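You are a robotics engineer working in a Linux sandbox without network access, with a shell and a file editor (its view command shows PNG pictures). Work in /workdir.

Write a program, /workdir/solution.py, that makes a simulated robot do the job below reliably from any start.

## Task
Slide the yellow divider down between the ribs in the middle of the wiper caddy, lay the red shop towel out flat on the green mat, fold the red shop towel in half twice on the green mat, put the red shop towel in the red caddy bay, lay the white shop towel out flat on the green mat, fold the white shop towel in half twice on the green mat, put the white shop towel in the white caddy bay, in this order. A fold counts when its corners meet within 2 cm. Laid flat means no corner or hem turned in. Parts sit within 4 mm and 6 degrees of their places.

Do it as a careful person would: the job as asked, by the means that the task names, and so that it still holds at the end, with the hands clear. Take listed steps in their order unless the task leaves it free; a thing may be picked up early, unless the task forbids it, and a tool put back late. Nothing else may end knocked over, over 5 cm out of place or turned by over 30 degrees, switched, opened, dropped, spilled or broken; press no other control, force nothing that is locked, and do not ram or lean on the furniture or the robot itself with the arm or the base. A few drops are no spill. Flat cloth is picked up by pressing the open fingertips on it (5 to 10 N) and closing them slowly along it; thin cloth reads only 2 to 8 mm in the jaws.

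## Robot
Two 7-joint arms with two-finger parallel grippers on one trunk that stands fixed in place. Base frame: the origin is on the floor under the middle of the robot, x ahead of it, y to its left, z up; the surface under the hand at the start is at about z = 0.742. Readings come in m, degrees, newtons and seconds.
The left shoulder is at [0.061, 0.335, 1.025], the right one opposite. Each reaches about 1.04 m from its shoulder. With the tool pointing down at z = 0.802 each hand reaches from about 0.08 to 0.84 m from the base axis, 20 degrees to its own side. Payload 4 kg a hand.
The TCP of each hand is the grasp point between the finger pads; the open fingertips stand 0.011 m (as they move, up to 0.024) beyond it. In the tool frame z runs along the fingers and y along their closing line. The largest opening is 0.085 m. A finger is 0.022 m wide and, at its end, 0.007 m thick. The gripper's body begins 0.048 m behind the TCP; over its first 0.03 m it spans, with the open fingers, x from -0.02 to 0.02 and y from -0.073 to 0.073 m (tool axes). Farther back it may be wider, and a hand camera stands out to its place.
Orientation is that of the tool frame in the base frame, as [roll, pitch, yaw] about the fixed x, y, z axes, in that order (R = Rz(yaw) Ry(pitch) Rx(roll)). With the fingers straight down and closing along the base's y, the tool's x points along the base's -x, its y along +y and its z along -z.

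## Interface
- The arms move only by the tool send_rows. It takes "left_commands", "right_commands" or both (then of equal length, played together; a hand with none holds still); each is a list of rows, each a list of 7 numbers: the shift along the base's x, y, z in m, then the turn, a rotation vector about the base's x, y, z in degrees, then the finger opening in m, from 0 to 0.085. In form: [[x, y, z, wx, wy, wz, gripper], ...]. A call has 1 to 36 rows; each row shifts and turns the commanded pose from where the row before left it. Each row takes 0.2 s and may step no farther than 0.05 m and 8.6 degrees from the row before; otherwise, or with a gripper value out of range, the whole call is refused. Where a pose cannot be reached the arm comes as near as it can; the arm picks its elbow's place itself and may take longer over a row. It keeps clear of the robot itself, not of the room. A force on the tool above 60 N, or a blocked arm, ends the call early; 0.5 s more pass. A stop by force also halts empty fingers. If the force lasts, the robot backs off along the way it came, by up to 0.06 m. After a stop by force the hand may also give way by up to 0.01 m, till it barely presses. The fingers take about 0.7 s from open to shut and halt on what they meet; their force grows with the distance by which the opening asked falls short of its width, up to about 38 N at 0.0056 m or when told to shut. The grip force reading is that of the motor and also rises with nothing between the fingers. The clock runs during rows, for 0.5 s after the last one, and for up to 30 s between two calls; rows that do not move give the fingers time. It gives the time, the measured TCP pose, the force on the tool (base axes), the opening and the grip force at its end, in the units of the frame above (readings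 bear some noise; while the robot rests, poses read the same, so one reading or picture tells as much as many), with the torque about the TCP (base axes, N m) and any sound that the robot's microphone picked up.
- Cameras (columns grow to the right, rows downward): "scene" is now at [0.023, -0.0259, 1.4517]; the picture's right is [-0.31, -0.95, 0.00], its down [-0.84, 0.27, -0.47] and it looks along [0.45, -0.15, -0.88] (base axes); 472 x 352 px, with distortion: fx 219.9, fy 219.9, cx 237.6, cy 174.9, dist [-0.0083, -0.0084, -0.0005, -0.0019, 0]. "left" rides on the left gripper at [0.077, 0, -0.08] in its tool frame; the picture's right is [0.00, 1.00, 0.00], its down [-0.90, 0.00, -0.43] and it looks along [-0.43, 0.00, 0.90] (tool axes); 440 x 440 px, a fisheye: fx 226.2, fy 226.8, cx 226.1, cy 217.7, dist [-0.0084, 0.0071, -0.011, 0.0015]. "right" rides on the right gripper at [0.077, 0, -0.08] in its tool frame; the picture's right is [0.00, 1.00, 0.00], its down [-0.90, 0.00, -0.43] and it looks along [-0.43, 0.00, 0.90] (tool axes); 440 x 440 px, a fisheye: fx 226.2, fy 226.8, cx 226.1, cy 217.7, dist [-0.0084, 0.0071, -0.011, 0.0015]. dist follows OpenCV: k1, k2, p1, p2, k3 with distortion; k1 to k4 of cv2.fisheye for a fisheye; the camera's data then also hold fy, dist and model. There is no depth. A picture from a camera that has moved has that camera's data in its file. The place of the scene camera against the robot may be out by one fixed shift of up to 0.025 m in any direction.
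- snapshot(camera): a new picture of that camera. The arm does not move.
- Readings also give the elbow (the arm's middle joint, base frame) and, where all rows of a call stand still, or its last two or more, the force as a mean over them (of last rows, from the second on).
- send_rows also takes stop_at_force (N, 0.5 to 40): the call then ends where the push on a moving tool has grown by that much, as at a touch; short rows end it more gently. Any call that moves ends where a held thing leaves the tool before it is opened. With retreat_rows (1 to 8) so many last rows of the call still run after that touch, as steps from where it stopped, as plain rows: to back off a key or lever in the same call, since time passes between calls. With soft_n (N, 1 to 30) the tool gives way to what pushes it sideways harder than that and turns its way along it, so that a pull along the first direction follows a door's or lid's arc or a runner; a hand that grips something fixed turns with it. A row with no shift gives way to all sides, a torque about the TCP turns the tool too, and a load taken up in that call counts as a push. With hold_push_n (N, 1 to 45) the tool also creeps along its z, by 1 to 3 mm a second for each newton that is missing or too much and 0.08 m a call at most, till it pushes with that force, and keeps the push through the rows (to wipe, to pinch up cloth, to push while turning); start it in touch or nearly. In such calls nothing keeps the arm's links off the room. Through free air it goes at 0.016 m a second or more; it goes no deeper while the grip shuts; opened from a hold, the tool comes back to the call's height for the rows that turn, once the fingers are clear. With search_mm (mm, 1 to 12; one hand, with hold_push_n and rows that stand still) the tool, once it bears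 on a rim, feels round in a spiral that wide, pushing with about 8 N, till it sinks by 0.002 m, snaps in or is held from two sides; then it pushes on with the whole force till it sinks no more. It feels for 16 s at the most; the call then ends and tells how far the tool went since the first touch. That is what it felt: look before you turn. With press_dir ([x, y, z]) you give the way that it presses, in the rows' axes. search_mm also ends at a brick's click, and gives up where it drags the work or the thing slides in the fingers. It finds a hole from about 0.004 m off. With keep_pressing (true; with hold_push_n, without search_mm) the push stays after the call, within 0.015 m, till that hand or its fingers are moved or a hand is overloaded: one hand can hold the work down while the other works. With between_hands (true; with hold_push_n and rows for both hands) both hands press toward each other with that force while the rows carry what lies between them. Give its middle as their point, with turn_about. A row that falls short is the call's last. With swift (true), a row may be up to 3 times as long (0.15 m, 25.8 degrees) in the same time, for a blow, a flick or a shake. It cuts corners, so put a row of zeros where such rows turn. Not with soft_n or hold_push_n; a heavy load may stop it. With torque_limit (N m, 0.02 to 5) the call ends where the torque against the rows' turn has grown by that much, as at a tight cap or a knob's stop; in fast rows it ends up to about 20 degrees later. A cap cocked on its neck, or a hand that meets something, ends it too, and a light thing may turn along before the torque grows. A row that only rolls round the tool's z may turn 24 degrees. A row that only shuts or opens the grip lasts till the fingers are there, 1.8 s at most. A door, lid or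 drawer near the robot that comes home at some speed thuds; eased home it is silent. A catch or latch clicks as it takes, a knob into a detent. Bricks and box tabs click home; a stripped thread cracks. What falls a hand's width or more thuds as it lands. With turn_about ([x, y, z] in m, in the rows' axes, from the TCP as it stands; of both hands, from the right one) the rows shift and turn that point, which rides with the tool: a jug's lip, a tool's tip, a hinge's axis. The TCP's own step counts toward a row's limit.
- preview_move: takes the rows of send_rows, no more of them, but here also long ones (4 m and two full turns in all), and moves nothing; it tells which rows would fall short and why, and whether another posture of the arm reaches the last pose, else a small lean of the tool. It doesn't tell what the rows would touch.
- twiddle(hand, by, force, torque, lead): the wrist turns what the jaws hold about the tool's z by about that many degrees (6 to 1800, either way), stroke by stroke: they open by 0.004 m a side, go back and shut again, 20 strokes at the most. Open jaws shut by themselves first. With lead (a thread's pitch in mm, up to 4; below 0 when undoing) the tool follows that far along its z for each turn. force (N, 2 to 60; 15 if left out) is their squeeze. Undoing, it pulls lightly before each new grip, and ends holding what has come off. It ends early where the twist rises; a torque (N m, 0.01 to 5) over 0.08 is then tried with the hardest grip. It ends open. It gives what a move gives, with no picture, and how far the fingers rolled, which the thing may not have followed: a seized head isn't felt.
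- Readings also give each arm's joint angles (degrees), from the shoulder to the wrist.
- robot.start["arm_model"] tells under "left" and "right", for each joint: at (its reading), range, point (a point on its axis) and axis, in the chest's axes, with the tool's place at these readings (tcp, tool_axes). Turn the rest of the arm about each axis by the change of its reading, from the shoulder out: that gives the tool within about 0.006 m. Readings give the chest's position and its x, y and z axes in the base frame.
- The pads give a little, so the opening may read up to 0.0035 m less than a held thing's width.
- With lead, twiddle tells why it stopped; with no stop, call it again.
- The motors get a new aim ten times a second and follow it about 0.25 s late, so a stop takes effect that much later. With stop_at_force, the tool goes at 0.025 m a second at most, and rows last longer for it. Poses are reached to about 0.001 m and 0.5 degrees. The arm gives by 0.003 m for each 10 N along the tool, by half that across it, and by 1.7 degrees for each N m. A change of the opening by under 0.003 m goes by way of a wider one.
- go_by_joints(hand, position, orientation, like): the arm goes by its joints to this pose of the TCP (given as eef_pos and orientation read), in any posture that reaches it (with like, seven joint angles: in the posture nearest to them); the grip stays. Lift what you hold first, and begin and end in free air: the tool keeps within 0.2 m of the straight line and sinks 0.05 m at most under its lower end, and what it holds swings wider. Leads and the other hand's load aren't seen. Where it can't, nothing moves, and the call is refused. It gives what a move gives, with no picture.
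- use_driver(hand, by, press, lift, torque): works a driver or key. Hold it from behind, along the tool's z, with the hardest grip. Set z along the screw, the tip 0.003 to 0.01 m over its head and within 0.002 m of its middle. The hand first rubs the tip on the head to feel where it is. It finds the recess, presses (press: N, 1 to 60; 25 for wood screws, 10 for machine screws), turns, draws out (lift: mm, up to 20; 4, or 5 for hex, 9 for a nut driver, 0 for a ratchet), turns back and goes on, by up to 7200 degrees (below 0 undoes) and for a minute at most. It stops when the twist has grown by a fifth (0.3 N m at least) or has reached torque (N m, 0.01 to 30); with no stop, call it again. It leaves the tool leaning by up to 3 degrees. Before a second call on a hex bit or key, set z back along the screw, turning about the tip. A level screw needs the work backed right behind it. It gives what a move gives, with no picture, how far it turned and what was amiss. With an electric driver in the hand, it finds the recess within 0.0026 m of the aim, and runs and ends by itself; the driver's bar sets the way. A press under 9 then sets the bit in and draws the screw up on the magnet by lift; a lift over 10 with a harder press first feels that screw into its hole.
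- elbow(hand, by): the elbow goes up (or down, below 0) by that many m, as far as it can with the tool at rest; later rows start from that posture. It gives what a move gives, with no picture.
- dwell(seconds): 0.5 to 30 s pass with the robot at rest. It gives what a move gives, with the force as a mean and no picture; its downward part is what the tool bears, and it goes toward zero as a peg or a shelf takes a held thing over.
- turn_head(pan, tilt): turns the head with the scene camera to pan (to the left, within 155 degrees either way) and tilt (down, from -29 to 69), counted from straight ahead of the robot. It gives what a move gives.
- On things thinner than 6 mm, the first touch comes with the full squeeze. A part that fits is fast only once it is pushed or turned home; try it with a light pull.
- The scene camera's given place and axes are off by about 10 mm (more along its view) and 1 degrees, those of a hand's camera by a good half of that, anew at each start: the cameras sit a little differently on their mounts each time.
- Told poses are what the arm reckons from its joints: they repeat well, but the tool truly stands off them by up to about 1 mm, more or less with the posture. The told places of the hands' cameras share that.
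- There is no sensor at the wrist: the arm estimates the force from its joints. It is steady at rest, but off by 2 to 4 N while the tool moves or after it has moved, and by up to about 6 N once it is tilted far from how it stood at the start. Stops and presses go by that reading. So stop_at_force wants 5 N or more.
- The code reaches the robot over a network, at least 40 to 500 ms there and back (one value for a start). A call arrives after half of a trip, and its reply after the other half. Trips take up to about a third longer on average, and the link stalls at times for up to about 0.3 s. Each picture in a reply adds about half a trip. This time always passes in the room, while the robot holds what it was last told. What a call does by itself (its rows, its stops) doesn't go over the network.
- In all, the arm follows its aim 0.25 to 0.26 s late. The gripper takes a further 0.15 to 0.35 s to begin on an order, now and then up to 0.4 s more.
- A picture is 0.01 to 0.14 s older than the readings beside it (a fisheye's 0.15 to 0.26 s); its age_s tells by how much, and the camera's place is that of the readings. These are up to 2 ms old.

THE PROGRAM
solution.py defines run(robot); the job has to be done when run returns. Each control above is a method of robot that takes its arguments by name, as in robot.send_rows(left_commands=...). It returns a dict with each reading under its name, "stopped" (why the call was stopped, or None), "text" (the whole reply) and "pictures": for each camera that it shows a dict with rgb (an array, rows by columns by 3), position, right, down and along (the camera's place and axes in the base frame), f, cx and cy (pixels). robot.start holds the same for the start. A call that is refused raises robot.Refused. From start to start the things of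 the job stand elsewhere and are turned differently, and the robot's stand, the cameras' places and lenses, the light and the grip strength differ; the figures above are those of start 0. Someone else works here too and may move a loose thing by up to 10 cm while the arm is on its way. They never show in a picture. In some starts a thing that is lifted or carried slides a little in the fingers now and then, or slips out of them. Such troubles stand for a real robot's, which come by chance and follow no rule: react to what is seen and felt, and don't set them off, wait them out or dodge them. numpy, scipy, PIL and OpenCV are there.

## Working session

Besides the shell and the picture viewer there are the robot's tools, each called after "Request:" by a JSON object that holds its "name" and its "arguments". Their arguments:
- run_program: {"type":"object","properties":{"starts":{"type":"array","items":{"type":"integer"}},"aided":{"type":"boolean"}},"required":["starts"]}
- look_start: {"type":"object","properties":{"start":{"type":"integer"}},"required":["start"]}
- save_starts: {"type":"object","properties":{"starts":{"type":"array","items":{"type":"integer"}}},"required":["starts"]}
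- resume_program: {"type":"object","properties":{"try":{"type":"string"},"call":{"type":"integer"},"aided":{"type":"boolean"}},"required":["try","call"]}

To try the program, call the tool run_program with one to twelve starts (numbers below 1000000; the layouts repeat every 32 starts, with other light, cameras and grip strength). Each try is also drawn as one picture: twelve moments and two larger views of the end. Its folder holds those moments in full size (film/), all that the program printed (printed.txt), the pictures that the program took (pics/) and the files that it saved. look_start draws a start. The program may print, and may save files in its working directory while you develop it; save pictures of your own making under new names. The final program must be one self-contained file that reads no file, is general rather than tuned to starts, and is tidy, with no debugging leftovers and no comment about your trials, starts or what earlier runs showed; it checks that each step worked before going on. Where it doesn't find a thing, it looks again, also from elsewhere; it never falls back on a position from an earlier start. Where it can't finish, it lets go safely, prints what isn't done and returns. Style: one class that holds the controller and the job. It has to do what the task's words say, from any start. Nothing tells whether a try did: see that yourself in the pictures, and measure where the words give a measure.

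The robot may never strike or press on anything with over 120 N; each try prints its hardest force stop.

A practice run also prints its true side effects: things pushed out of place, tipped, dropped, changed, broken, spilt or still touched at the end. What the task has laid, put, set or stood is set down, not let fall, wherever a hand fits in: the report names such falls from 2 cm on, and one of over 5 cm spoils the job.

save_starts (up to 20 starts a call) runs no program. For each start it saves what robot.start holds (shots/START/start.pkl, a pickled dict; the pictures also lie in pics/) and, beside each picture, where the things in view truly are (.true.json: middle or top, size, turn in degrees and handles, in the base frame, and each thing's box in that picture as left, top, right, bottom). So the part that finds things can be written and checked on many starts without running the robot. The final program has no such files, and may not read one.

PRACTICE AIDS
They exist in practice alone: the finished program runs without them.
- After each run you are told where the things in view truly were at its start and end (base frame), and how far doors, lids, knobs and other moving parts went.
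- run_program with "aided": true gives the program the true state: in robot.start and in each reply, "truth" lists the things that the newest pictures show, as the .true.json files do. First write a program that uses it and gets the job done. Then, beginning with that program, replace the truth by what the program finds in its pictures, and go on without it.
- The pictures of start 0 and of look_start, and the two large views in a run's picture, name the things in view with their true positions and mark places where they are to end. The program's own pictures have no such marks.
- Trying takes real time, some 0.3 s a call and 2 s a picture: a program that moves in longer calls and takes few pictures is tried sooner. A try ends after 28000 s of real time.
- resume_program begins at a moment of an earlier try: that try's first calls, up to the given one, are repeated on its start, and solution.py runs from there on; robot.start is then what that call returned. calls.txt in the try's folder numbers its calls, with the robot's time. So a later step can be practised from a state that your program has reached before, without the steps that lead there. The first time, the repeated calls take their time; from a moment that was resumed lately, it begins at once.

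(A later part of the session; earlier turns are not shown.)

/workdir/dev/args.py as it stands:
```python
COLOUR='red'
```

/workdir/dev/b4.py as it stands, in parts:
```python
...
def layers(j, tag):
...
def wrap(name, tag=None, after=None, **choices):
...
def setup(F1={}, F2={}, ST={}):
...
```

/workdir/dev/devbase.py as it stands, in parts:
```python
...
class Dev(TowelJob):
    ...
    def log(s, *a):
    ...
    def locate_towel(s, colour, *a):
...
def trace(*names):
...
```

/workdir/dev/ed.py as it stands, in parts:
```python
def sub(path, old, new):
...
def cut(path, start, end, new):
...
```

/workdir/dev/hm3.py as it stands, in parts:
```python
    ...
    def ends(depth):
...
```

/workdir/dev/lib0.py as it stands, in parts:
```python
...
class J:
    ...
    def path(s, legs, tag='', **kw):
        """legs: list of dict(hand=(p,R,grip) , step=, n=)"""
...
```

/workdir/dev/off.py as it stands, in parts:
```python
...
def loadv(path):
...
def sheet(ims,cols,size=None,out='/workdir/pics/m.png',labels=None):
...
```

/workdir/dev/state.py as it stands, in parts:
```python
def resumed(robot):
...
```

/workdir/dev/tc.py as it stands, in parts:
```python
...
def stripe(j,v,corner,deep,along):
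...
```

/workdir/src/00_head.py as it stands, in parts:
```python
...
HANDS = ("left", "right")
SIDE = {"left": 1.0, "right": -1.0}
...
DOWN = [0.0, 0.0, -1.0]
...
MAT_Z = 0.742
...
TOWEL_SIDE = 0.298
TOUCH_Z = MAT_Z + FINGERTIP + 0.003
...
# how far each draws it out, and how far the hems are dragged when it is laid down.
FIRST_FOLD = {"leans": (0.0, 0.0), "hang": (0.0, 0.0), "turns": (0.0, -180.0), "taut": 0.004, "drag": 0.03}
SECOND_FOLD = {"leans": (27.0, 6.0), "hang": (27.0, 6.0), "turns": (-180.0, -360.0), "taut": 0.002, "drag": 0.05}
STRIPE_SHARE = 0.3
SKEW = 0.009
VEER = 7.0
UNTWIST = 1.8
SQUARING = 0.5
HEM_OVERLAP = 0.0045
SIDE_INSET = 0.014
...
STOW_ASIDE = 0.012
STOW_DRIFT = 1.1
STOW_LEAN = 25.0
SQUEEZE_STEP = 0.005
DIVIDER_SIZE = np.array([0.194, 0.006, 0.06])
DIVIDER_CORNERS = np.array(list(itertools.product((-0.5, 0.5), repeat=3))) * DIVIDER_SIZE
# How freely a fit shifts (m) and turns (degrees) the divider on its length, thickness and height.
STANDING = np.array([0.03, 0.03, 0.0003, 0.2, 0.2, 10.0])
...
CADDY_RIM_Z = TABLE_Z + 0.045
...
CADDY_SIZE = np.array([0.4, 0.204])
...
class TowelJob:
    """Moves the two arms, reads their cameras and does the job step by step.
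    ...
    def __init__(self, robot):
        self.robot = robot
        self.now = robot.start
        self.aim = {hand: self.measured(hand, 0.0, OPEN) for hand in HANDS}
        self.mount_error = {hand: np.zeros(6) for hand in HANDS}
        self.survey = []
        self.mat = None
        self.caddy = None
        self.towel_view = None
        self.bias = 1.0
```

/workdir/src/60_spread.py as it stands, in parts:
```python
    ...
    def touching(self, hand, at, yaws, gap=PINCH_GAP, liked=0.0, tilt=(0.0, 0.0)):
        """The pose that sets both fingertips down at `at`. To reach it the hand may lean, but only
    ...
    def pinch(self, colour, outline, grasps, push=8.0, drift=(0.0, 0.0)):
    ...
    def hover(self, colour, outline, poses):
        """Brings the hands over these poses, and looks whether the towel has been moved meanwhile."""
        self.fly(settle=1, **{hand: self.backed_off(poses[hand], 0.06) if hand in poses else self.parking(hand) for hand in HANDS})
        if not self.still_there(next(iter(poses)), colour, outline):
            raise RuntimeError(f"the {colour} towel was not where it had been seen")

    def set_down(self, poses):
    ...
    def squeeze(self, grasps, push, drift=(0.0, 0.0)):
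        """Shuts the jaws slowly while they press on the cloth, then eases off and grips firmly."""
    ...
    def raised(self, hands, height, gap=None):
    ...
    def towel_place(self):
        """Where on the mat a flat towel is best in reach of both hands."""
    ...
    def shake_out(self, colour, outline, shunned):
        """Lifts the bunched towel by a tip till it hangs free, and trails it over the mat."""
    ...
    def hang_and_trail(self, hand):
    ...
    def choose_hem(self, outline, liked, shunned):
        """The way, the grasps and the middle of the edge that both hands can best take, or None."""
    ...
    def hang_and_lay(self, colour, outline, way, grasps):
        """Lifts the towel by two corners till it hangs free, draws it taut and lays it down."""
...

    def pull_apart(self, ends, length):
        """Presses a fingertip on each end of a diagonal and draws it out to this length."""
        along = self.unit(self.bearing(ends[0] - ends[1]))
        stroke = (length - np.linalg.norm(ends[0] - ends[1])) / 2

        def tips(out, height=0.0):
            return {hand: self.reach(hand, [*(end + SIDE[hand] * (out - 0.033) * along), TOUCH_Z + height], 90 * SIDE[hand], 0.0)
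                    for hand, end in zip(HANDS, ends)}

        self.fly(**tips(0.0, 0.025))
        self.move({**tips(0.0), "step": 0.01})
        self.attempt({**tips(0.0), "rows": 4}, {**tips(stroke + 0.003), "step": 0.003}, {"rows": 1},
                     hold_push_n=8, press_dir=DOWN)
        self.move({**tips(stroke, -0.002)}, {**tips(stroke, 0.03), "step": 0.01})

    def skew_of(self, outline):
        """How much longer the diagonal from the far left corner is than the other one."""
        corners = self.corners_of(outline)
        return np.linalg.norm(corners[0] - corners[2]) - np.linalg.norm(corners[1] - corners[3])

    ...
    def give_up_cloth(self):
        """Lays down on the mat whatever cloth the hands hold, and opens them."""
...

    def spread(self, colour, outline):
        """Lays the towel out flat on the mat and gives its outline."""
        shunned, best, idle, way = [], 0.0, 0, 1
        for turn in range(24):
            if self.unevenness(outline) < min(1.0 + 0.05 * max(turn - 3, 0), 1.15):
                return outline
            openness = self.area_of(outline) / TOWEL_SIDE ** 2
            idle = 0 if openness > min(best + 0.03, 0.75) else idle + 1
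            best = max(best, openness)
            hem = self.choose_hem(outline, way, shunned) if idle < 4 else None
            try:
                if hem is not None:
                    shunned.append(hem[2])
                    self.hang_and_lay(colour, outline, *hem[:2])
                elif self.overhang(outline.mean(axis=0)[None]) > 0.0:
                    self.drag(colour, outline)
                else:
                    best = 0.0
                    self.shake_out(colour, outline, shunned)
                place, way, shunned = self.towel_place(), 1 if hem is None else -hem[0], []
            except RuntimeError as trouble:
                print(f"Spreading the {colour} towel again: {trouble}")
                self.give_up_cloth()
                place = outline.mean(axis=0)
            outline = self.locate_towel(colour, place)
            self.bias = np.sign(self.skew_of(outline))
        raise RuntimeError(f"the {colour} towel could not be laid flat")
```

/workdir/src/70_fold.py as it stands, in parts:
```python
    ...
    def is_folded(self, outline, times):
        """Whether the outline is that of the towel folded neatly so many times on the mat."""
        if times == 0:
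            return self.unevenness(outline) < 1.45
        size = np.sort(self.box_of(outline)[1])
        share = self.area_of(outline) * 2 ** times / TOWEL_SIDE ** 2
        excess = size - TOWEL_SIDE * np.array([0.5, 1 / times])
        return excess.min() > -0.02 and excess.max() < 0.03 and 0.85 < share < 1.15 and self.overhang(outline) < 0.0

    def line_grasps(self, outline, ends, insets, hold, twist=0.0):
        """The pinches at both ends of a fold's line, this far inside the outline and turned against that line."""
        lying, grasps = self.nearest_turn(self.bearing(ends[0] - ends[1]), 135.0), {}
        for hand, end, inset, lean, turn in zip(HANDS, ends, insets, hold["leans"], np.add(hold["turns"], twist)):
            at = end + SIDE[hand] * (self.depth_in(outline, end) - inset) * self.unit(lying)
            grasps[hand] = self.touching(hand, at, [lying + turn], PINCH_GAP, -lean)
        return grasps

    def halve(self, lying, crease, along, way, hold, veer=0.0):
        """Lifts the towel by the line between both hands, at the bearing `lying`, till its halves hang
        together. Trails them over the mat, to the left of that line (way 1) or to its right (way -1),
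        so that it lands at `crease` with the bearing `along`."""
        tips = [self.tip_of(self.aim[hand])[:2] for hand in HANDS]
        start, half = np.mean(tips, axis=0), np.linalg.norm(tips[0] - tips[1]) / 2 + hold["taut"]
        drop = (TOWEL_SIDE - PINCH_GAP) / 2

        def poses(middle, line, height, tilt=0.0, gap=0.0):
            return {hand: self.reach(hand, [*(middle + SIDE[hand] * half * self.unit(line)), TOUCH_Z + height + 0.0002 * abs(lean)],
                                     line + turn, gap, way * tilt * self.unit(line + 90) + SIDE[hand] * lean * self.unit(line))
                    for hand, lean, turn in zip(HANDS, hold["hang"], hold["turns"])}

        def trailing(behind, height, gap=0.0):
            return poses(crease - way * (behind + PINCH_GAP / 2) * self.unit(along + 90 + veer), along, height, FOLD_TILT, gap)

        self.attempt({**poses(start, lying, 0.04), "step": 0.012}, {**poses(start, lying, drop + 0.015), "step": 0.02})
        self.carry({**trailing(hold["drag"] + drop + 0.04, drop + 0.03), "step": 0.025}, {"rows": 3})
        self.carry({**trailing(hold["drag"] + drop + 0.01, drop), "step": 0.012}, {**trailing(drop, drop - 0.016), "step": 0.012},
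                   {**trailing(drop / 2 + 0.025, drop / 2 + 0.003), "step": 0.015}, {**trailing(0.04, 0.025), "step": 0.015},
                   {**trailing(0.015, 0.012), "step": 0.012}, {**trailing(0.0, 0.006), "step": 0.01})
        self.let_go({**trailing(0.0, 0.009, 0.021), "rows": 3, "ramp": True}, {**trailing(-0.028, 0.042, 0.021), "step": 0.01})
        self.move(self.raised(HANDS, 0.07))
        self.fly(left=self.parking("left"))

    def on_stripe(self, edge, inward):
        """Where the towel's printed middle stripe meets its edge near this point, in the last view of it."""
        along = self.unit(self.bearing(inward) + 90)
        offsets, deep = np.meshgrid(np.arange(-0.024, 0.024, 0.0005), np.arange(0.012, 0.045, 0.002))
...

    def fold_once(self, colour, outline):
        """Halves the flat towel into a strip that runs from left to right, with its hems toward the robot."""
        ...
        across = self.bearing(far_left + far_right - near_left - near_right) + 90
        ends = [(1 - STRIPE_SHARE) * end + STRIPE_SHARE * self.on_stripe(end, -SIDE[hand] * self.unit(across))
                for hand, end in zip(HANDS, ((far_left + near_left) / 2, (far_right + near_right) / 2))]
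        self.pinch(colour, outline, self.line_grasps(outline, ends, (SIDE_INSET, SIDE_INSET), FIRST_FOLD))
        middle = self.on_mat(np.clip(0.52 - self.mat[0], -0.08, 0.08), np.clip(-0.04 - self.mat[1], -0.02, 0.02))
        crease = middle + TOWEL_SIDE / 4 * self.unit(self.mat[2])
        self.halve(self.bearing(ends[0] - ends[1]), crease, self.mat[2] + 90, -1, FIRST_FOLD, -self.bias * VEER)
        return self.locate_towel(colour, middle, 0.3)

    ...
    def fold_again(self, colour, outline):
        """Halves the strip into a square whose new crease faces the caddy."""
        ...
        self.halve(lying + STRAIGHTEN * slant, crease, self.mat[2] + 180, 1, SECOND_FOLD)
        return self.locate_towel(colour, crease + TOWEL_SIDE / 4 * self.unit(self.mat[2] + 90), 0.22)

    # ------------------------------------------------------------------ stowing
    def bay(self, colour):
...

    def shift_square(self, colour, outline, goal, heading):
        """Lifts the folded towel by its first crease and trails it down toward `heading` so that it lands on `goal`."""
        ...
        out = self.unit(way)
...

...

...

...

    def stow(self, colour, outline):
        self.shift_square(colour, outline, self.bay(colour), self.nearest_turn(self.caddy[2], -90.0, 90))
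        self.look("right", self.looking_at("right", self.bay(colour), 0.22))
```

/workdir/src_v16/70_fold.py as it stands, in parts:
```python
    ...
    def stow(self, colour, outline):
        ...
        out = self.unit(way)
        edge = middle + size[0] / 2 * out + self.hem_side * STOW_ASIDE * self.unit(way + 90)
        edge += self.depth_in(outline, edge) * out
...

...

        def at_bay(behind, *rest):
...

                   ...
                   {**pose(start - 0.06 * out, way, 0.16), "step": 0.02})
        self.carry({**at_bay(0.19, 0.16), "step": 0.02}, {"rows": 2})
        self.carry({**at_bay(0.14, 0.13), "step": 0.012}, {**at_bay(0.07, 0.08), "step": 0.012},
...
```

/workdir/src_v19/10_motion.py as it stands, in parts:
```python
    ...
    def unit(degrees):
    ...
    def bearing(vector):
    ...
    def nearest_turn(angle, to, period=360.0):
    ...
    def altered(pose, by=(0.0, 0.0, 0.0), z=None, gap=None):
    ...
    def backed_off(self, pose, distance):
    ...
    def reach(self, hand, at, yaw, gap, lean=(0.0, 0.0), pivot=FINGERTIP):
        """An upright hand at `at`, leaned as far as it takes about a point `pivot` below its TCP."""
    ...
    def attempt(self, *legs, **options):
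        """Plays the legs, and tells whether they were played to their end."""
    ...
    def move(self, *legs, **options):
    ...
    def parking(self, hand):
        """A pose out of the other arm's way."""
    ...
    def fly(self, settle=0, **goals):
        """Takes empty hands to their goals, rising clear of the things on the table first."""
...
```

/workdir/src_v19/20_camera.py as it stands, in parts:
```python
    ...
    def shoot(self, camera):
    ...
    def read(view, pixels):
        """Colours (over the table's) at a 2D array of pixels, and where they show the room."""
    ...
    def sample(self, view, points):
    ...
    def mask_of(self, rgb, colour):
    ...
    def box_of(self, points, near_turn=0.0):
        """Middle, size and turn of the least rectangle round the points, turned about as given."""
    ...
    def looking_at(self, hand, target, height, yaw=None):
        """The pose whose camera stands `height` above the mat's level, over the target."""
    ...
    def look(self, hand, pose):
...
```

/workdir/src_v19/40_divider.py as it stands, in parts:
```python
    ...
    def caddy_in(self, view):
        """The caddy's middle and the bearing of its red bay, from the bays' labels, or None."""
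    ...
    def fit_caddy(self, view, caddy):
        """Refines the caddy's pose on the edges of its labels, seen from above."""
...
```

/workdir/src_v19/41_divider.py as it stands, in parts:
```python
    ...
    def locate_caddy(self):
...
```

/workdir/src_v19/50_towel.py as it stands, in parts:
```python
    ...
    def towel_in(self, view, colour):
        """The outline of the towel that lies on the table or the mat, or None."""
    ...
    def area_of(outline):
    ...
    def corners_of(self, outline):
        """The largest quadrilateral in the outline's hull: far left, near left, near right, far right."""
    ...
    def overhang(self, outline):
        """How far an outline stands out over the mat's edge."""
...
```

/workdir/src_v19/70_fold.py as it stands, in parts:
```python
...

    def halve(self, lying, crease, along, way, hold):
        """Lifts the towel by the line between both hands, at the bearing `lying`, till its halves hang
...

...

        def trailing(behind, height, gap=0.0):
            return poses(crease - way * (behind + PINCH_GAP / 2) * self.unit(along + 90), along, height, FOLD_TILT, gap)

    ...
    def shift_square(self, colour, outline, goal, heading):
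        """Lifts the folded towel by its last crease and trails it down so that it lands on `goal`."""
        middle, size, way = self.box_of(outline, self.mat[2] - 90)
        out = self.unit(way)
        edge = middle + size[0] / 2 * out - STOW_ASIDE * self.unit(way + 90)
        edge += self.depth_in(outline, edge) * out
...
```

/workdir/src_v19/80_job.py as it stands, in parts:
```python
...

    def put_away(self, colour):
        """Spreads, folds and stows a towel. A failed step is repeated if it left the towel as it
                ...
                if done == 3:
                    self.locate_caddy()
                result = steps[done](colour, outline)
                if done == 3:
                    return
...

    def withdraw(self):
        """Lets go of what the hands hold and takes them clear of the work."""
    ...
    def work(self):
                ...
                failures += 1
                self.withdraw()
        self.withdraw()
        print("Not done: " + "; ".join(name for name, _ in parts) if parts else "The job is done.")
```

View /workdir/pics/m.png

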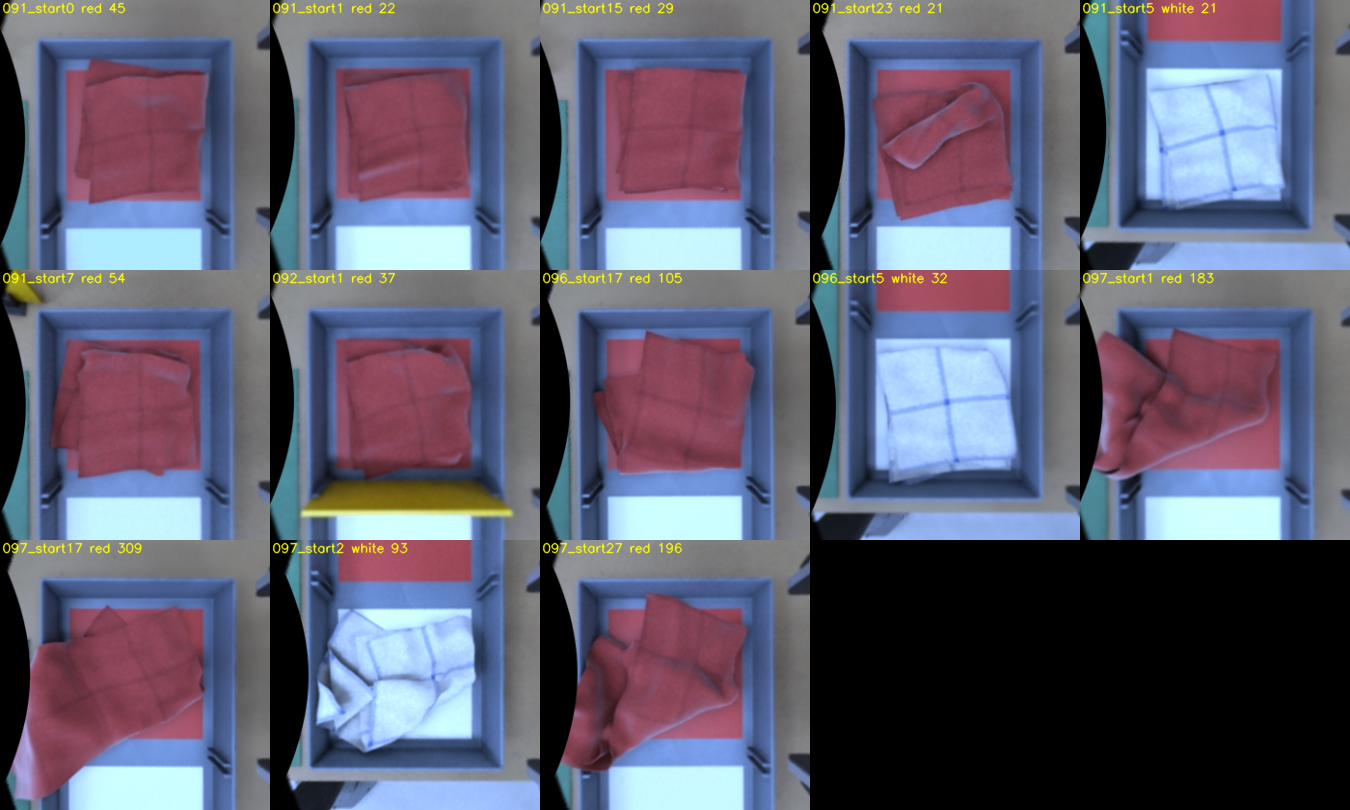

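```bash
cd /workdir && cp -r src src_v20 && cat dev/ed.py && python3 - <<'EOF'
import sys; sys.path.insert(0,'dev')
from ed import *
sub('00_head.py','VEER = 7.0\n','')
sub('00_head.py','STOW_LEAN = 25.0\n','')
sub('00_head.py','HEM_OVERLAP = 0.0045','HEM_OVERLAP = 0.0035')
sub('00_head.py','''FIRST_FOLD = {"leans": (0.0, 0.0), "hang": (0.0, 0.0), ''','''FIRST_FOLD = {"leans": (0.0, 0.0), ''')
sub('00_head.py','''"leans": (27.0, 6.0), "hang": (27.0, 6.0), ''','''"leans": (27.0, 6.0), ''')
sub('00_head.py','SQUEEZE_STEP = 0.005\n','SQUEEZE_STEP = 0.005\nNUDGE_PUSH = 8.0\nNUDGE_INSET = 0.033\n')
sub('70_fold.py','hold["hang"]','hold["leans"]')
sub('70_fold.py','way, hold, veer=0.0):','way, hold):')
sub('70_fold.py','along + 90 + veer)','along + 90)')
sub('70_fold.py',', FIRST_FOLD, -self.bias * VEER)',', FIRST_FOLD)')
s=open('src/70_fold.py').read()
a=s.index('    def on_stripe'); b=s.index('    def fold_once')
s=s[:a]+'''    def stripe_offset(self, start, along, across, span, contrast):
        """How far `along` from a point on the towel the last view shows a printed stripe that runs
        `across`; 0 where none shows with this contrast within the span."""
        offsets, deep = np.meshgrid(np.arange(-span - 0.013, span + 0.013, 0.0005), np.arange(0.0, 0.034, 0.002))
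        places = start[:2] + offsets[..., None] * along + deep[..., None] * across
        rgb, _ = self.sample(self.towel_view, np.dstack([places, np.full(deep.shape, start[2])]))
        shade = np.log(rgb[..., 0] + 3.0).mean(axis=0)
        darkness = (gaussian_filter1d(shade, 8) - gaussian_filter1d(shade, 2)) * (np.abs(offsets[0]) < span)
        return offsets[0, np.argmax(darkness)] if darkness.max() > contrast else 0.0

    def fold_end(self, middle, inward):
        """Where the first fold meets a hem: between that hem's middle and the printed middle stripe."""
        along = self.unit(self.bearing(inward) + 90)
        start = np.r_[middle + 0.012 * inward, MAT_Z + 0.002]
        return middle + STRIPE_SHARE * self.stripe_offset(start, along, inward, 0.011, 0.01) * along

'''+s[b:]
a=s.index('        ends = [(1 - STRIPE_SHARE)'); b=s.index('        self.pinch(colour, outline, self.line_grasps(outline, ends, (SIDE')
s=s[:a]+'''        ends = [self.fold_end((far_left + near_left) / 2, -self.unit(across)),
                self.fold_end((far_right + near_right) / 2, self.unit(across))]
'''+s[b:]
s=s.replace('''        return self.locate_towel(colour, crease + TOWEL_SIDE / 4 * self.unit(self.mat[2] + 90), 0.22)
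''','''        return self.match_corners(colour, self.locate_towel(colour, crease + TOWEL_SIDE / 4 * self.unit(self.mat[2] + 90), 0.22))

    def top_corner(self, outline):
        """The square's loose corner, the ways into the square from there, and how far along these
        the printed stripes show the top layer to fall short of that corner."""
        middle, size, turn = self.box_of(outline, self.mat[2])
        axes = np.array([self.unit(turn), self.unit(turn - 90)])
        distances = np.linalg.norm(outline - (middle - size / 2 @ axes), axis=1)
        corner = (outline[distances < distances.min() + 0.05] @ axes.T).min(axis=0) @ axes
        short = [self.stripe_offset(np.r_[corner + 0.075 * along + 0.025 * across, MAT_Z + 0.006], along, across, 0.035, 0.045)
                 for along, across in (axes, axes[::-1])]
        return corner, axes, np.maximum(short, 0.0)

    def match_corners(self, colour, outline):
        """Strokes the top layer of the square toward its loose corner till it covers the layers below."""
        for _ in range(2):
            corner, axes, short = self.top_corner(outline)
            if short.max() < 0.01 or abs(self.area_of(outline) * 4 / TOWEL_SIDE ** 2 - 1) > 0.25:
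                break
            self.stroke({"right": (corner + (short + NUDGE_INSET) @ axes, -np.maximum(short - 0.002, 0.0) @ axes)})
            outline = self.locate_towel(colour, outline.mean(axis=0), 0.22)
        return outline
''')
a=s.index('    def shift_square')
v=open('src_v16/70_fold.py').read()
v=v[v.index('    def stow'):].replace('+ self.hem_side * STOW_ASIDE','- STOW_ASIDE')
s=s[:a]+v
open('src/70_fold.py','w').write(s)
s=open('src/60_spread.py').read()
a=s.index('    def pull_apart'); b=s.index('    def skew_of')
s=s[:a]+'''    def stroke(self, strokes):
        """Presses the shut fingertips of each hand on the cloth at a start and draws it along by a shift."""
        def tips(share, beyond=0.0, height=0.0):
            return {hand: self.reach(hand, [*(start + share * shift + beyond * self.unit(self.bearing(shift))), TOUCH_Z + height],
                                     90 * SIDE[hand], 0.0) for hand, (start, shift) in strokes.items()}

        self.fly(**tips(0, height=0.025))
        self.move({**tips(0), "step": 0.01})
        self.attempt({**tips(0), "rows": 4}, {**tips(1, 0.003), "step": 0.003}, {"rows": 1}, hold_push_n=NUDGE_PUSH, press_dir=DOWN)
        self.move(tips(1, height=-0.002), {**tips(1, height=0.03), "step": 0.01})

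    def pull_apart(self, ends, length):
        """Draws a diagonal of the flat towel out to this length, with a hand at each end."""
        along = self.unit(self.bearing(ends[0] - ends[1]))
        shift = max(length - np.linalg.norm(ends[0] - ends[1]), 0.001) / 2 * along
        self.stroke({hand: (end - SIDE[hand] * NUDGE_INSET * along, SIDE[hand] * shift) for hand, end in zip(HANDS, ends)})

'''+s[b:]
open('src/60_spread.py','w').write(s)
EOF
cat dev/e73.py dev/args.py | head -40; cat dev/devbase.py | head -80
```

```text
def sub(path, old, new):
    path='/workdir/src/'+path if not path.startswith('/') else path
    s=open(path).read(); assert s.count(old)==1, (path, old, s.count(old)); open(path,'w').write(s.replace(old,new))
def cut(path, start, end, new):
    path='/workdir/src/'+path if not path.startswith('/') else path
    s=open(path).read(); a=s.index(start); b=s.index(end,a) if end else len(s); open(path,'w').write(s[:a]+new+s[b:])

def run(robot):
    j = resumed(robot); j.colour = colour = COLOUR
    try:
        j.towel_view = j.shoot('right'); o = j.towel_in(j.towel_view, colour); layers(j, 'flat')
        trials(j, colour, j.fold_again(colour, j.fold_once(colour, o)), 0)
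    except Exception:
        j.log(traceback.format_exc())
COLOUR='red'


import time, traceback, pickle
np.set_printoptions(precision=4, suppress=True, linewidth=220)


class Spy:
    """Counts and logs the robot's calls."""
    def __init__(s, robot, log):
        s._r = robot; s._log = log; s.n = 0; s.start = robot.start; s.Refused = robot.Refused; s.truth = {}; s.t = 0
        s.see(robot.start)
    def see(s, r):
        for t in r.get('truth', []) or []:
            s.truth[t['name']] = t
    def __getattr__(s, name):
        f = getattr(s._r, name)
        def call(**kw):
            r = f(**kw); s.n += 1; s.see(r); s.t = r.get('t', s.t)
            if name != 'snapshot' and 't' in r:
                import inspect
                who = [x.function for x in inspect.stack(0)[1:7] if x.function not in ('attempt', 'move', 'call')][:2]
                out = f"[{s.n}] t={r['t']} {'<'.join(who)}"
                for h in HANDS:
                    if h + '_commands' in kw or kw.get('hand') == h:
                        out += f" | {h[0]}{len(kw.get(h + '_commands', []))} {r[h+'_eef_pos']} F={r[h+'_wrist_force']} gap={r[h+'_finger_gap']*1000:.1f} g={r[h+'_grasp_force']} j7={r[h+'_joint angles'][6]:.0f}"
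                extra = [l for l in r['text'].split('\n') if not l.startswith(('t:', 'left_', 'right_', 'chest', 'head', 'left joints allow', 'right joints allow', 'stops so far'))]
                s._log(out, *(['!!'] + extra if extra else []))
            return r
        return call


class Dev(TowelJob):
    def __init__(s, robot):
        s.logf = open('log.txt', 'w')
        spy = Spy(robot, s.log)
        if 'left_eef_pos' not in robot.start:
            spy.start = spy.dwell(seconds=0.5)
        super().__init__(spy)
        s.shots = 0
    def log(s, *a):
        print(*a, file=s.logf, flush=True)
    def resume(s):
        for h in HANDS:
            g = 0.0 if s.now[h + '_grasp_force'] > 6 else min(OPEN, s.gap(h))
            s.aim[h] = s.measured(h, SIDE[h] * (145 - s.now[h + '_joint angles'][6]), g)
    def shoot(s, camera):
        v = super().shoot(camera)
        s.keep(v)
        return v
    def keep(s, v):
        import inspect
        who = inspect.stack(0)[2].function
        if who in ('_phase', 'state'): who += '_' + inspect.stack(0)[2].frame.f_locals['tag'].replace(' ', '')
        if who == 'look' and inspect.stack(0)[4].function == 'close_look': who += '_' + inspect.stack(0)[4].frame.f_locals['tag']
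        if who == 'look' and inspect.stack(0)[3].function == 'stow': who += '_stowed'
        d = {k: x for k, x in v.items() if k not in ('image', 'free')}
        d.update(truth=dict(s.robot.truth), mount=dict(s.mount_error), mat=s.mat, caddy=s.caddy, gaps={h: s.gap(h) for h in HANDS}, aim={h: s.aim[h].copy() for h in HANDS}, now={k: x for k, x in s.now.items() if k not in ('pictures', 'truth', 'text')}, who=who)
        pickle.dump(d, open(f'v{s.robot.n:04d}_{v["camera"]}_{who}.pkl', 'wb'))
        s.log(f'[{s.robot.n}] shoot', v['camera'], who)
    def locate_towel(s, colour, *a):
        o = super().locate_towel(colour, *a); s.tw(colour, 'seen'); return o
    def T(s, name):
        return s.robot.truth.get(name)
    def tw(s, name, tag=''):
        t = s.T(name + ' shop towel')
        if t:
            s.log('   TRUTH', tag, name, t['own_corners'], 'open', t['lies_open'], 'top', t['top_z'])
            return np.array(t['own_corners'])


def trace(*names):
    for name in names:
        def make(name):
            base = getattr(TowelJob, name)
            def wrapped(s, *a, **k):
                r = base(s, *a, **k)
                def short(x):
                    if isinstance(x, Rotation): return str(np.round(x.as_euler('xyz', degrees=True), 2))
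                    if isinstance(x, (tuple, list)): return '(' + ', '.join(short(y) for y in x) + ')'
                    if isinstance(x, dict): return '{..}'
```

```bash
cd /workdir && python3 - <<'EOF'
import sys; sys.path.insert(0,'dev')
from ed import *
sub('00_head.py','NUDGE_INSET = 0.033\n','NUDGE_INSET = 0.033\nTIME_LIMIT = 880.0\n')
cut('70_fold.py','        size = np.sort(self.box_of(outline)[1])','    def line_grasps','''        share = self.area_of(outline) * 2 ** times / TOWEL_SIDE ** 2
        excess = self.box_of(outline, self.mat[2])[1] - TOWEL_SIDE * np.array([0.5, 1 / times])
        if not (0.85 < share < 1.15 and excess.min() > -0.02 and self.overhang(outline) < 0.0):
            return False
        if times == 1:
            return excess[0] < 0.013 and excess[1] < 0.028
        return excess.max() < 0.024 and self.top_corner(outline)[2].max() < 0.014

''')
sub('70_fold.py','''        middle, size, way = self.box_of(outline, self.mat[2] - 90)
''','''        self.locate_caddy()
        middle, size, way = self.box_of(outline, self.mat[2] - 90)
''')
sub('70_fold.py','''        self.look("right", self.looking_at("right", self.bay(colour), 0.22))
''','''        if self.hangs_out(colour):
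            raise RuntimeError(f"the {colour} towel hung over the caddy's rim")

    def hangs_out(self, colour):
        """Looks whether the towel lies on the rim over which it came."""
        view = self.look("right", self.looking_at("right", self.bay(colour), 0.22))
        rim = self.bay(colour) + CADDY_SIZE[1] / 2 * self.unit(self.nearest_turn(self.caddy[2] + 90, 90.0, 180))
        places = rim + np.linspace(-0.08, 0.08, 33)[:, None] * self.unit(self.caddy[2])
        rgb, _ = self.sample(view, np.c_[places, np.full(len(places), CADDY_RIM_Z)][None])
        return np.mean(self.mask_of(rgb, colour) & ((rgb[..., 0] > 170) | (colour == "red"))) > 0.15

    def fetch_back(self, colour):
        """Takes a towel that has come to lie badly in its bay back to the mat."""
        grasps = {"right": self.touching("right", self.bay(colour), [self.nearest_turn(self.caddy[2], -180.0, 180)])}
        self.fly(settle=1, right=self.backed_off(grasps["right"], 0.08), left=self.parking("left"))
        self.set_down({"right": self.altered(grasps["right"], by=[0.0, 0.0, 0.005])})
        self.squeeze(grasps, 8.0)
        self.carry({**self.raised(grasps, 0.25), "step": 0.03})
        self.hang_and_trail("right")
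''')
sub('60_spread.py','''        """Brings the hands over these poses, and looks whether the towel has been moved meanwhile."""
''','''        """Brings the hands over these poses, and looks whether the towel has been moved meanwhile."""
        if self.now["t"] > TIME_LIMIT:
            raise TimeoutError
''')
sub('60_spread.py','''    def spread(self, colour, outline):
''','''    def reopen(self, colour, outline):
        """Lifts a badly folded towel by its loose hem or corner, so that it falls open."""
        hem = self.choose_hem(outline, -1, []) if self.area_of(outline) > 0.4 * TOWEL_SIDE ** 2 else None
        if hem is None:
            self.shake_out(colour, outline, [])
        else:
            self.hang_and_lay(colour, outline, *hem[:2])
        return self.locate_towel(colour, self.towel_place())

    def spread(self, colour, outline):
''')
cut('80_job.py','    def put_away','    def withdraw','''    def find_again(self, colour, place):
        """The towel's outline after a step has failed."""
        self.give_up_cloth()
        try:
            return self.locate_towel(colour, place)
        except RuntimeError:
            if colour not in self.carried_off:
                raise
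        self.fetch_back(colour)
        return self.locate_towel(colour, self.towel_place())

    def put_away(self, colour):
        """Spreads, folds and stows a towel. A failed step is repeated if it left the towel as it
        was; otherwise the towel is opened and spread again."""
        steps = (self.reopen, self.spread, self.fold_once, self.fold_again)
        outline, step = self.find_again(colour, None), 1
        for _ in range(30):
            try:
                if step == len(steps):
                    return self.stow(colour, outline)
                outline, step = steps[step](colour, outline), step + 1
            except RuntimeError as trouble:
                print(f"Taking up the {colour} towel again: {trouble}")
                outline, step = self.find_again(colour, outline.mean(axis=0)), max(step, 1)
            folds = step - 2
            if folds >= 0 and not self.is_folded(outline, folds):
                print(f"The {colour} towel does not lie neatly and is spread again.")
                step = 0 if folds else 1
        raise RuntimeError(f"the {colour} towel did not come out neatly folded")

''')
sub('80_job.py','''                self.withdraw()
        self.withdraw()
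''','''                self.withdraw()
            except TimeoutError:
                break
        self.withdraw()
''')
sub('70_fold.py','''        self.carry({**at_bay(0.19, 0.16)''','''        self.carried_off.add(colour)
        self.carry({**at_bay(0.19, 0.16)''')
sub('00_head.py','''        self.bias = 1.0
''','''        self.bias = 1.0
        self.carried_off = set()
''')
EOF
cat > dev/b8.py <<'EOF'

LIMIT = 9999
def carry(s, *legs):
    who, up = [f.function for f in inspect.stack(0)[1:3]]
    TowelJob.carry(s, *legs)
    if who == 'stow' and len(legs) == 2: s.shoot('right'); layers(s, 'hung')
Dev.carry = carry
Dev.squeeze = TowelJob.squeeze
trace('hem_overlap', 'skew_of', 'hangs_out')
def top_corner(s, o):
    r = TowelJob.top_corner(s, o)
    s.log('   SHORT', (1000 * r[2]).round(), 'size', (1000 * s.box_of(o)[1]).round()); layers(s, 'square'); return r
Dev.top_corner = top_corner
wrap('set_skew', 'flat'); wrap('reopen'); wrap('fetch_back'); wrap('stroke'); wrap('put_away')
setup()
EOF
cat > dev/e74.py <<'EOF'

def run(robot):
    j = resumed(robot); j.colour = colour = COLOUR
    try:
        j.towel_view = j.shoot('right'); o = j.towel_in(j.towel_view, colour); layers(j, 'flat')
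        for f in (lambda: j.fold_once(colour, o), lambda: j.fold_again(colour, o), lambda: j.is_folded(o, 1), lambda: j.top_corner(o), lambda: j.stroke({'right': (np.array([.5,-.05]), np.array([-.015,0.003]))}),
                  lambda: j.pull_apart(j.corners_of(o)[[0,2]], 0.43), lambda: j.stow(colour, o), lambda: j.hangs_out(colour), lambda: j.fetch_back(colour), lambda: j.reopen(colour, o), lambda: j.find_again(colour, None)):
            try: print(f() is not None)
            except RuntimeError as e: print('RT', e)
    except Exception:
        print(traceback.format_exc())
EOF
./mk.sh dev/state.py dev/b4.py dev/b8.py dev/e74.py dev/args.py /tmp/m.py && python3 dev/mock.py runs/070_start1/v0078* 2>&1 | tail -30
cat > dev/t2.py <<'EOF'
import sys,os; sys.path.insert(0,'/workdir/dev')
from off import *
import re
for b in sys.argv[1:]:
  for d in sorted(glob.glob('runs/%s_*'%b)):
    if not os.path.exists(d+'/log.txt'): continue
    for l in open(d+'/log.txt'):
        m=re.match(r'\[(\d+)\] shoot (\w+) look',l)
        if m: n=m
        m=re.match(r'\s+TRUTH seen (\w+)',l)
        if m and m.group(1) in('red','white'): c=m.group(1)
        if 'PHASE stowed' in l:
            j,v=loadv(glob.glob(d+'/v%04d_*look*.pkl'%int(n.group(1)))[0])
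            j.look=lambda *a: v
            print(d,c,l.split()[3],'hangs',j.hangs_out(c))
        if 'PHASE F2' in l or 'PHASE F1' in l:
            j,v=loadv(glob.glob(d+'/v%04d_*look*.pkl'%int(n.group(1)))[0]); j.towel_view=v; o=j.towel_in(v,c); k=int(l.split()[1][1])
            ok=j.is_folded(o,k)
            if k==2: print(d,c,'F2',l.split()[3],ok,(j.top_corner(o)[2]*1000).round())
            elif not ok: print(d,c,'F1',l.split()[3],ok)
EOF
python3 dev/t2.py 091 096 097
```

```text
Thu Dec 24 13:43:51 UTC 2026
6
True
True
True
True
False
False
RT the caddy's labels were not seen well
True
False
True
True
mock time 137
runs/091_start0 red F2 17 True [0. 0.]
runs/091_start0 red 45 hangs False
runs/091_start1 red F2 20 True [0. 0.]
runs/091_start1 red 22 hangs False
runs/091_start14 white F2 240 False [ 1. 28.]
runs/091_start15 red F2 21 True [0. 0.]
runs/091_start15 red 29 hangs False
runs/091_start23 red F2 18 True [0. 0.]
runs/091_start23 red 21 hangs False
runs/091_start3 white F1 34 False
runs/091_start3 white F2 130 False [0. 0.]
runs/091_start5 white F2 20 False [20.  2.]
runs/091_start5 white 21 hangs False
runs/091_start7 red F2 17 True [0. 0.]
runs/091_start7 red 54 hangs False
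runs/091_start9 white F2 190 False [0. 3.]
runs/096_start0 red F2 20 True [0. 0.]
runs/096_start1 red F2 16 True [0. 0.]
runs/096_start14 white F2 16 True [12.  0.]
runs/096_start15 red F2 29 True [0. 0.]
runs/096_start16 white F2 21 False [18.  1.]
runs/096_start17 red F2 20 True [0. 0.]
runs/096_start17 red 105 hangs False
runs/096_start2 white F2 24 False [23.  0.]
runs/096_start23 red F2 14 True [0. 0.]
runs/096_start5 white F2 28 False [16. 10.]
runs/096_start5 white 32 hangs False
runs/096_start7 red F2 12 True [0. 0.]
runs/097_start0 red F2 19 True [0. 0.]
runs/097_start1 red F2 12 True [0. 0.]
runs/097_start1 red 183 hangs True
runs/097_start14 white F2 175 False [12.  0.]
runs/097_start16 white F2 21 False [21.  4.]
runs/097_start17 red F2 28 True [0. 0.]
runs/097_start17 red 309 hangs True
runs/097_start19 white F2 168 False [25.  0.]
runs/097_start2 white F2 22 False [20.  0.]
runs/097_start2 white 93 hangs False
runs/097_start23 red F2 19 True [0. 0.]
runs/097_start27 red F2 32 True [0. 0.]
runs/097_start27 red 196 hangs True
runs/097_start5 white F2 22 False [15. 13.]
runs/097_start7 red F2 66 False [0. 0.]
runs/097_start9 white F2 24 False [16.  1.]
```

```bash
cd /workdir && cat src/40_divider.py | sed -n 1,70p; grep -l "DO stow" runs/08*/log.txt runs/07*/log.txt | while read f; do echo $f $(grep -c "PHASE stowed" $f) $(grep -c "TROUBLE in locate_caddy" $f); done | awk '$2>1 || $3>0'
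```

```text
    # ------------------------------------------------------------------ seeing caddy and divider

    def caddy_in(self, view):
        """The caddy's middle and the bearing of its red bay, from the bays' labels, or None."""
        cell = 0.004
        rgb, seen, places = self.top_view(view, self.mat, 0.72, CADDY_FLOOR_Z, cell)
        pale = self.mask_of(rgb, "white") & seen
        bare = (self.mask_of(rgb, "table") | self.mask_of(rgb, "green")) & seen
        for patch in self.patches(self.mask_of(rgb, "red") & seen, 0.3 * LABEL_SIZE.prod() / cell ** 2):
            rim = (cv2.dilate(patch.astype(np.uint8), np.ones((7, 7))) > 0) & ~patch & seen
            middle, _, turn = self.box_of(places[patch])
            scores = {}
            for way in turn + 90.0 * np.arange(4):
                other = np.r_[middle - 1.8 * BAY_OFFSET * self.unit(way), way]
                area = self.outside_box(places, other, (0.16, 0.08)) < 0
                scores[way] = np.mean((pale & (rgb[..., 1] > 140))[area]) - 5 * np.mean(bare[area])
            way = max(scores, key=scores.get)
            if pale[rim].mean() > 0.5 and scores[way] > 0.15:
                along = places[patch] @ self.unit(way)
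                back = middle @ self.unit(way) - along.min() + BAY_OFFSET - LABEL_SIZE[0] / 2
                return np.r_[middle - back * self.unit(way), way]
        return None

    def fit_caddy(self, view, caddy):
        """Refines the caddy's pose on the edges of its labels, seen from above."""
        def off_label(points, guess):
            return np.min([self.outside_box(points, guess[:3] + np.r_[bay * self.unit(guess[2]), 0.0],
                                            LABEL_SIZE + guess[3]) for bay in (-BAY_OFFSET, BAY_OFFSET)], axis=0)

        guess = np.r_[caddy, 0.0]
        pixels, _ = self.border(view, self.coloured(view, "red"), every=2)
        for span in (0.03, 0.004, 0.002):
            points = self.on_level(view, pixels, CADDY_FLOOR_Z)
            points = points[np.abs(off_label(points, guess)) < span]
            if len(points) < 40:
                raise RuntimeError("the caddy's labels were not seen well")
            guess = least_squares(lambda x: 1000 * np.r_[off_label(points, x), 3.0 * x[3]], guess,
                                  loss="soft_l1", f_scale=0.3, x_scale="jac").x
            pixels = self.label_edges(view, guess[:3])
        return guess[:3]

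    def label_edges(self, view, caddy):
        spots, ways = [], []
        for bay, side in itertools.product((-BAY_OFFSET, BAY_OFFSET), range(4)):
            outward, along = self.unit(caddy[2] + 90 * side), self.unit(caddy[2] + 90 * side + 90)
            if side % 2 or outward @ self.unit(caddy[2]) * bay < 0:
                middle = caddy[:2] + bay * self.unit(caddy[2]) + outward * LABEL_SIZE[side % 2] / 2
                for offset in np.linspace(-0.075, 0.075, 15 if side % 2 else 50):
                    spots.append([*(middle + offset * along), CADDY_FLOOR_Z])
                    ways.append([*(0.001 * outward), 0.0])
        pixels = self.project(view, spots)
        pixels, beyond = self.sharpen(view, pixels, self.project(view, np.add(spots, ways)) - pixels)
        return pixels[~self.mask_of(beyond, "yellow")]

    @staticmethod
    def off_divider(plate, position, directions):
        """The angles by which sight lines pass outside the divider. A plate is its middle and its
        rotation, whose axes run along its length, its thickness and its height."""
        sights = plate[0] + plate[1].apply(DIVIDER_CORNERS) - position
        normals = np.cross(sights[:, None], sights[None])[~np.eye(8, dtype=bool)]
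        normals /= np.linalg.norm(normals, axis=1, keepdims=True) + 1e-15
        return (directions @ normals[(normals @ sights.T < 1e-9).all(axis=1)].T).max(axis=-1)

    def fit_divider(self, views, plate, slack):
        """Fits the plate to the yellow outlines; `slack` tells how freely it shifts and turns along
        its axes. Gives the plate and the least share by which it covers the yellow of a picture."""
        def moved(x):
            return plate[0] + plate[1].apply(x[:3] * slack[:3]), \
                plate[1] * Rotation.from_rotvec(x[3:6] * slack[3:], degrees=True)
runs/083_start0/log.txt 1 1
runs/083_start1/log.txt 1 1
runs/083_start15/log.txt 2 0
runs/083_start9/log.txt 1 1
```

```bash
cd /workdir && for s in 0 1 9 15; do echo == $s; grep -h "PHASE stowed\|TROUBLE in locate_caddy\|DO locate_caddy" -A0 runs/083_start$s/log.txt | cut -c1-150; done; grep -n "def divider_in" -A32 src/40_divider.py; grep -n "def divider_is_seated" -A22 src/41_divider.py; cat > dev/t3.py <<'EOF'
import sys,os; sys.path.insert(0,'/workdir/dev')
from off import *
import re
ims=[]
for d in sorted(glob.glob('runs/083_*')):
    seen=False; want=False
    for l in open(d+'/log.txt'):
        if 'PHASE stowed' in l: seen=True
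        if seen and 'DO locate_caddy' in l: want=True
        m=re.match(r'\[(\d+)\] shoot (\w+) look',l)
        if m and want:
            j,v=loadv(glob.glob(d+'/v%04d_*look*.pkl'%int(m.group(1)))[0]); ims.append(v['rgb'])
            c=j.caddy_in(v); print(d,j.caddy,c, v['truth']['wiper caddy'] if 'wiper caddy' in v['truth'] else '')
            try: print('   ',j.fit_caddy(v,j.caddy if c is None else c))
            except RuntimeError as e: print(e)
            break
sheet(ims,4,size=330)
EOF
python3 dev/t3.py
```

```text
== 0
   DO locate_caddy t 36.0
--
   DO locate_caddy t 301.9
--
   PHASE stowed max 191 x [-59  88  57 -85] y [ 30 -34 -32  38] z [ 29  14  22  50] at [628 -412] top 0.792 0.31 gap 85.1 84.7
--
   DO locate_caddy t 495.1
--
   TROUBLE in locate_caddy the caddy's labels were not seen well
== 1
   DO locate_caddy t 33.9
--
   DO locate_caddy t 332.0
--
   PHASE stowed max 205 x [ 43 -71 -62  90] y [-119   4  57  57] z [  3   3  -1   3] at [595 -379] top 0.802 0.38 gap 84.8 85.1
--
   DO locate_caddy t 573.8
--
   TROUBLE in locate_caddy the caddy's labels were not seen well
== 9
   DO locate_caddy t 39.7
--
   DO locate_caddy t 330.5
--
   PHASE stowed max 167 x [-68  71  60 -64] y [ 29 -34 -32  38] z [ 29   3   6  70] at [696 -317] top 0.812 0.3 gap 85.2 85.2
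--
   DO locate_caddy t 594.8
--
   TROUBLE in locate_caddy the caddy's labels were not seen well
== 15
   DO locate_caddy t 35.7
--
   DO locate_caddy t 268.3
--
   PHASE stowed max 168 x [-59  51  63 -55] y [ 29 -30 -59  59] z [ -1   3   5  25] at [703 -375] top 0.8 0.34 gap 85.3 85.3
--
   DO locate_caddy t 544.4
--
   PHASE stowed max 183 x [-86  10  83  -7] y [-30 -73  41  62] z [  3   3   1   1] at [461 -377] top 0.801 0.34 gap 85.3 84.8
91:    def divider_in(self, view):
92-        """The divider's plate as far as one picture tells it, or None."""
93-        cell = 0.003
94-        rgb, seen, places = self.top_view(view, self.mat, 0.66, SEATED_Z, cell)
95-        for patch in self.patches(self.mask_of(rgb, "yellow") & seen, 20)[:2]:
96-            middle, size, turn = self.box_of(places[patch])
97-            turn += 90.0 * (size[1] > size[0])
98-            for roll, end in itertools.product((0.0, 90.0), (0.0, -0.5, 0.5)):
99-                at = np.r_[middle + end * (DIVIDER_SIZE[0] - size.max()) * self.unit(turn), SEATED_Z]
100-                guess = at, Rotation.from_euler("xz", [roll, turn], degrees=True)
101-                plate, share = self.fit_divider([view], guess, LOOSE * [1.0, 1.0, 0.3, 1.0, 1.0, 1.0])
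102-                if share > 0.7 and abs(plate[0][2] - SEATED_Z) < 0.05:
103-                    return plate
104-        return None
105-
106-    def divider_between(self, views, rough):
107-        """The divider's plate, however it stands or lies, from two pictures."""
108-        guesses = [(rough[0], rough[1] * Rotation.from_euler("x", roll, degrees=True)) for roll in (0, 45, 90, 135)]
109-        plate, _ = max((self.fit_divider(views, guess, LOOSE) for guess in guesses), key=lambda fit: fit[1])
110-        plate, share = self.fit_divider(views, plate, LOOSE)
111-        if share < 0.6:
112-            raise RuntimeError("the divider was not seen well")
113-        tip = self.tipping(plate[1].as_matrix()[:, 2])
114-        if tip.magnitude() < np.radians(5) and abs(plate[0][2] - SEATED_Z) < 0.006:
115-            return np.r_[plate[0][:2], SEATED_Z], tip.inv() * plate[1]
116-        return plate
203:    def divider_is_seated(self):
204-        view = self.look("right", self.looking_at("right", self.caddy[:2] - [0.07, 0.0], 0.28))
205-        self.caddy = self.fit_caddy(view, self.caddy)
206-        home = np.r_[self.caddy[:2], SEATED_Z], Rotation.from_euler("z", self.caddy[2] + 90, degrees=True)
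207-        plate, share = self.fit_divider([view], home, SEATED)
208-        shift = np.abs(home[1].inv().apply(plate[0] - home[0]))
209-        turn = np.degrees((home[1].inv() * plate[1]).magnitude())
210-        return share > 0.7 and shift.max() < 0.005 and turn < 3.0
211-
212-    def seat_divider(self, hand, tilt, offset):
213-        """Brings the held divider over its slot and slides it down."""
214-        slid = self.held_plate(hand, self.shoot(hand), tilt, offset)[1]
215-        square = abs(slid) < 0.003
216-        for nudge in (0.0, 0.0, 0.0007, -0.0007, 0.0014, -0.0014, 0.0):
217-            if not square:
218-                self.level_divider(hand, tilt, offset)
219-                slid = self.held_plate(hand, self.shoot(hand), tilt, offset)[1]
220-            square = self.line_up(hand, tilt, offset, slid, nudge)
221-            if square and self.slide_in(hand):
222-                return
223-        raise RuntimeError("the divider did not go between the ribs")
224-
225-    def insert_divider(self):
runs/083_start0 [ 0.52   -0.4736  0.2932] [ 0.5172 -0.469   0.    ] {'name': 'wiper caddy', 'centre': [0.521, -0.48, 0.762], 'size': [0.204, 0.4, 0.045], 'yaw': -91.0, 'tilt': 0, 'foot_top_z': [0.74, 0.785]}
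the caddy's labels were not seen well
runs/083_start1 [ 0.5198 -0.4246  0.2202] [ 0.5112 -0.381  -4.9697] {'name': 'wiper caddy', 'centre': [0.52, -0.425, 0.762], 'size': [0.204, 0.4, 0.045], 'yaw': -90.0, 'tilt': 0, 'foot_top_z': [0.74, 0.785]}
    [ 0.5219 -0.3808 -2.3865]
runs/083_start15 [ 0.5711 -0.4742  0.293 ] [ 0.5633 -0.433   0.    ] {'name': 'wiper caddy', 'centre': [0.57, -0.475, 0.762], 'size': [0.204, 0.4, 0.045], 'yaw': -90.0, 'tilt': 0, 'foot_top_z': [0.74, 0.785]}
    [ 0.5708 -0.4433  0.3851]
runs/083_start9 [ 0.569  -0.375   0.1044] [ 0.5696 -0.3747  0.    ] {'name': 'wiper caddy', 'centre': [0.571, -0.384, 0.762], 'size': [0.204, 0.4, 0.045], 'yaw': -92.0, 'tilt': 0, 'foot_top_z': [0.74, 0.785]}
the caddy's labels were not seen well
```

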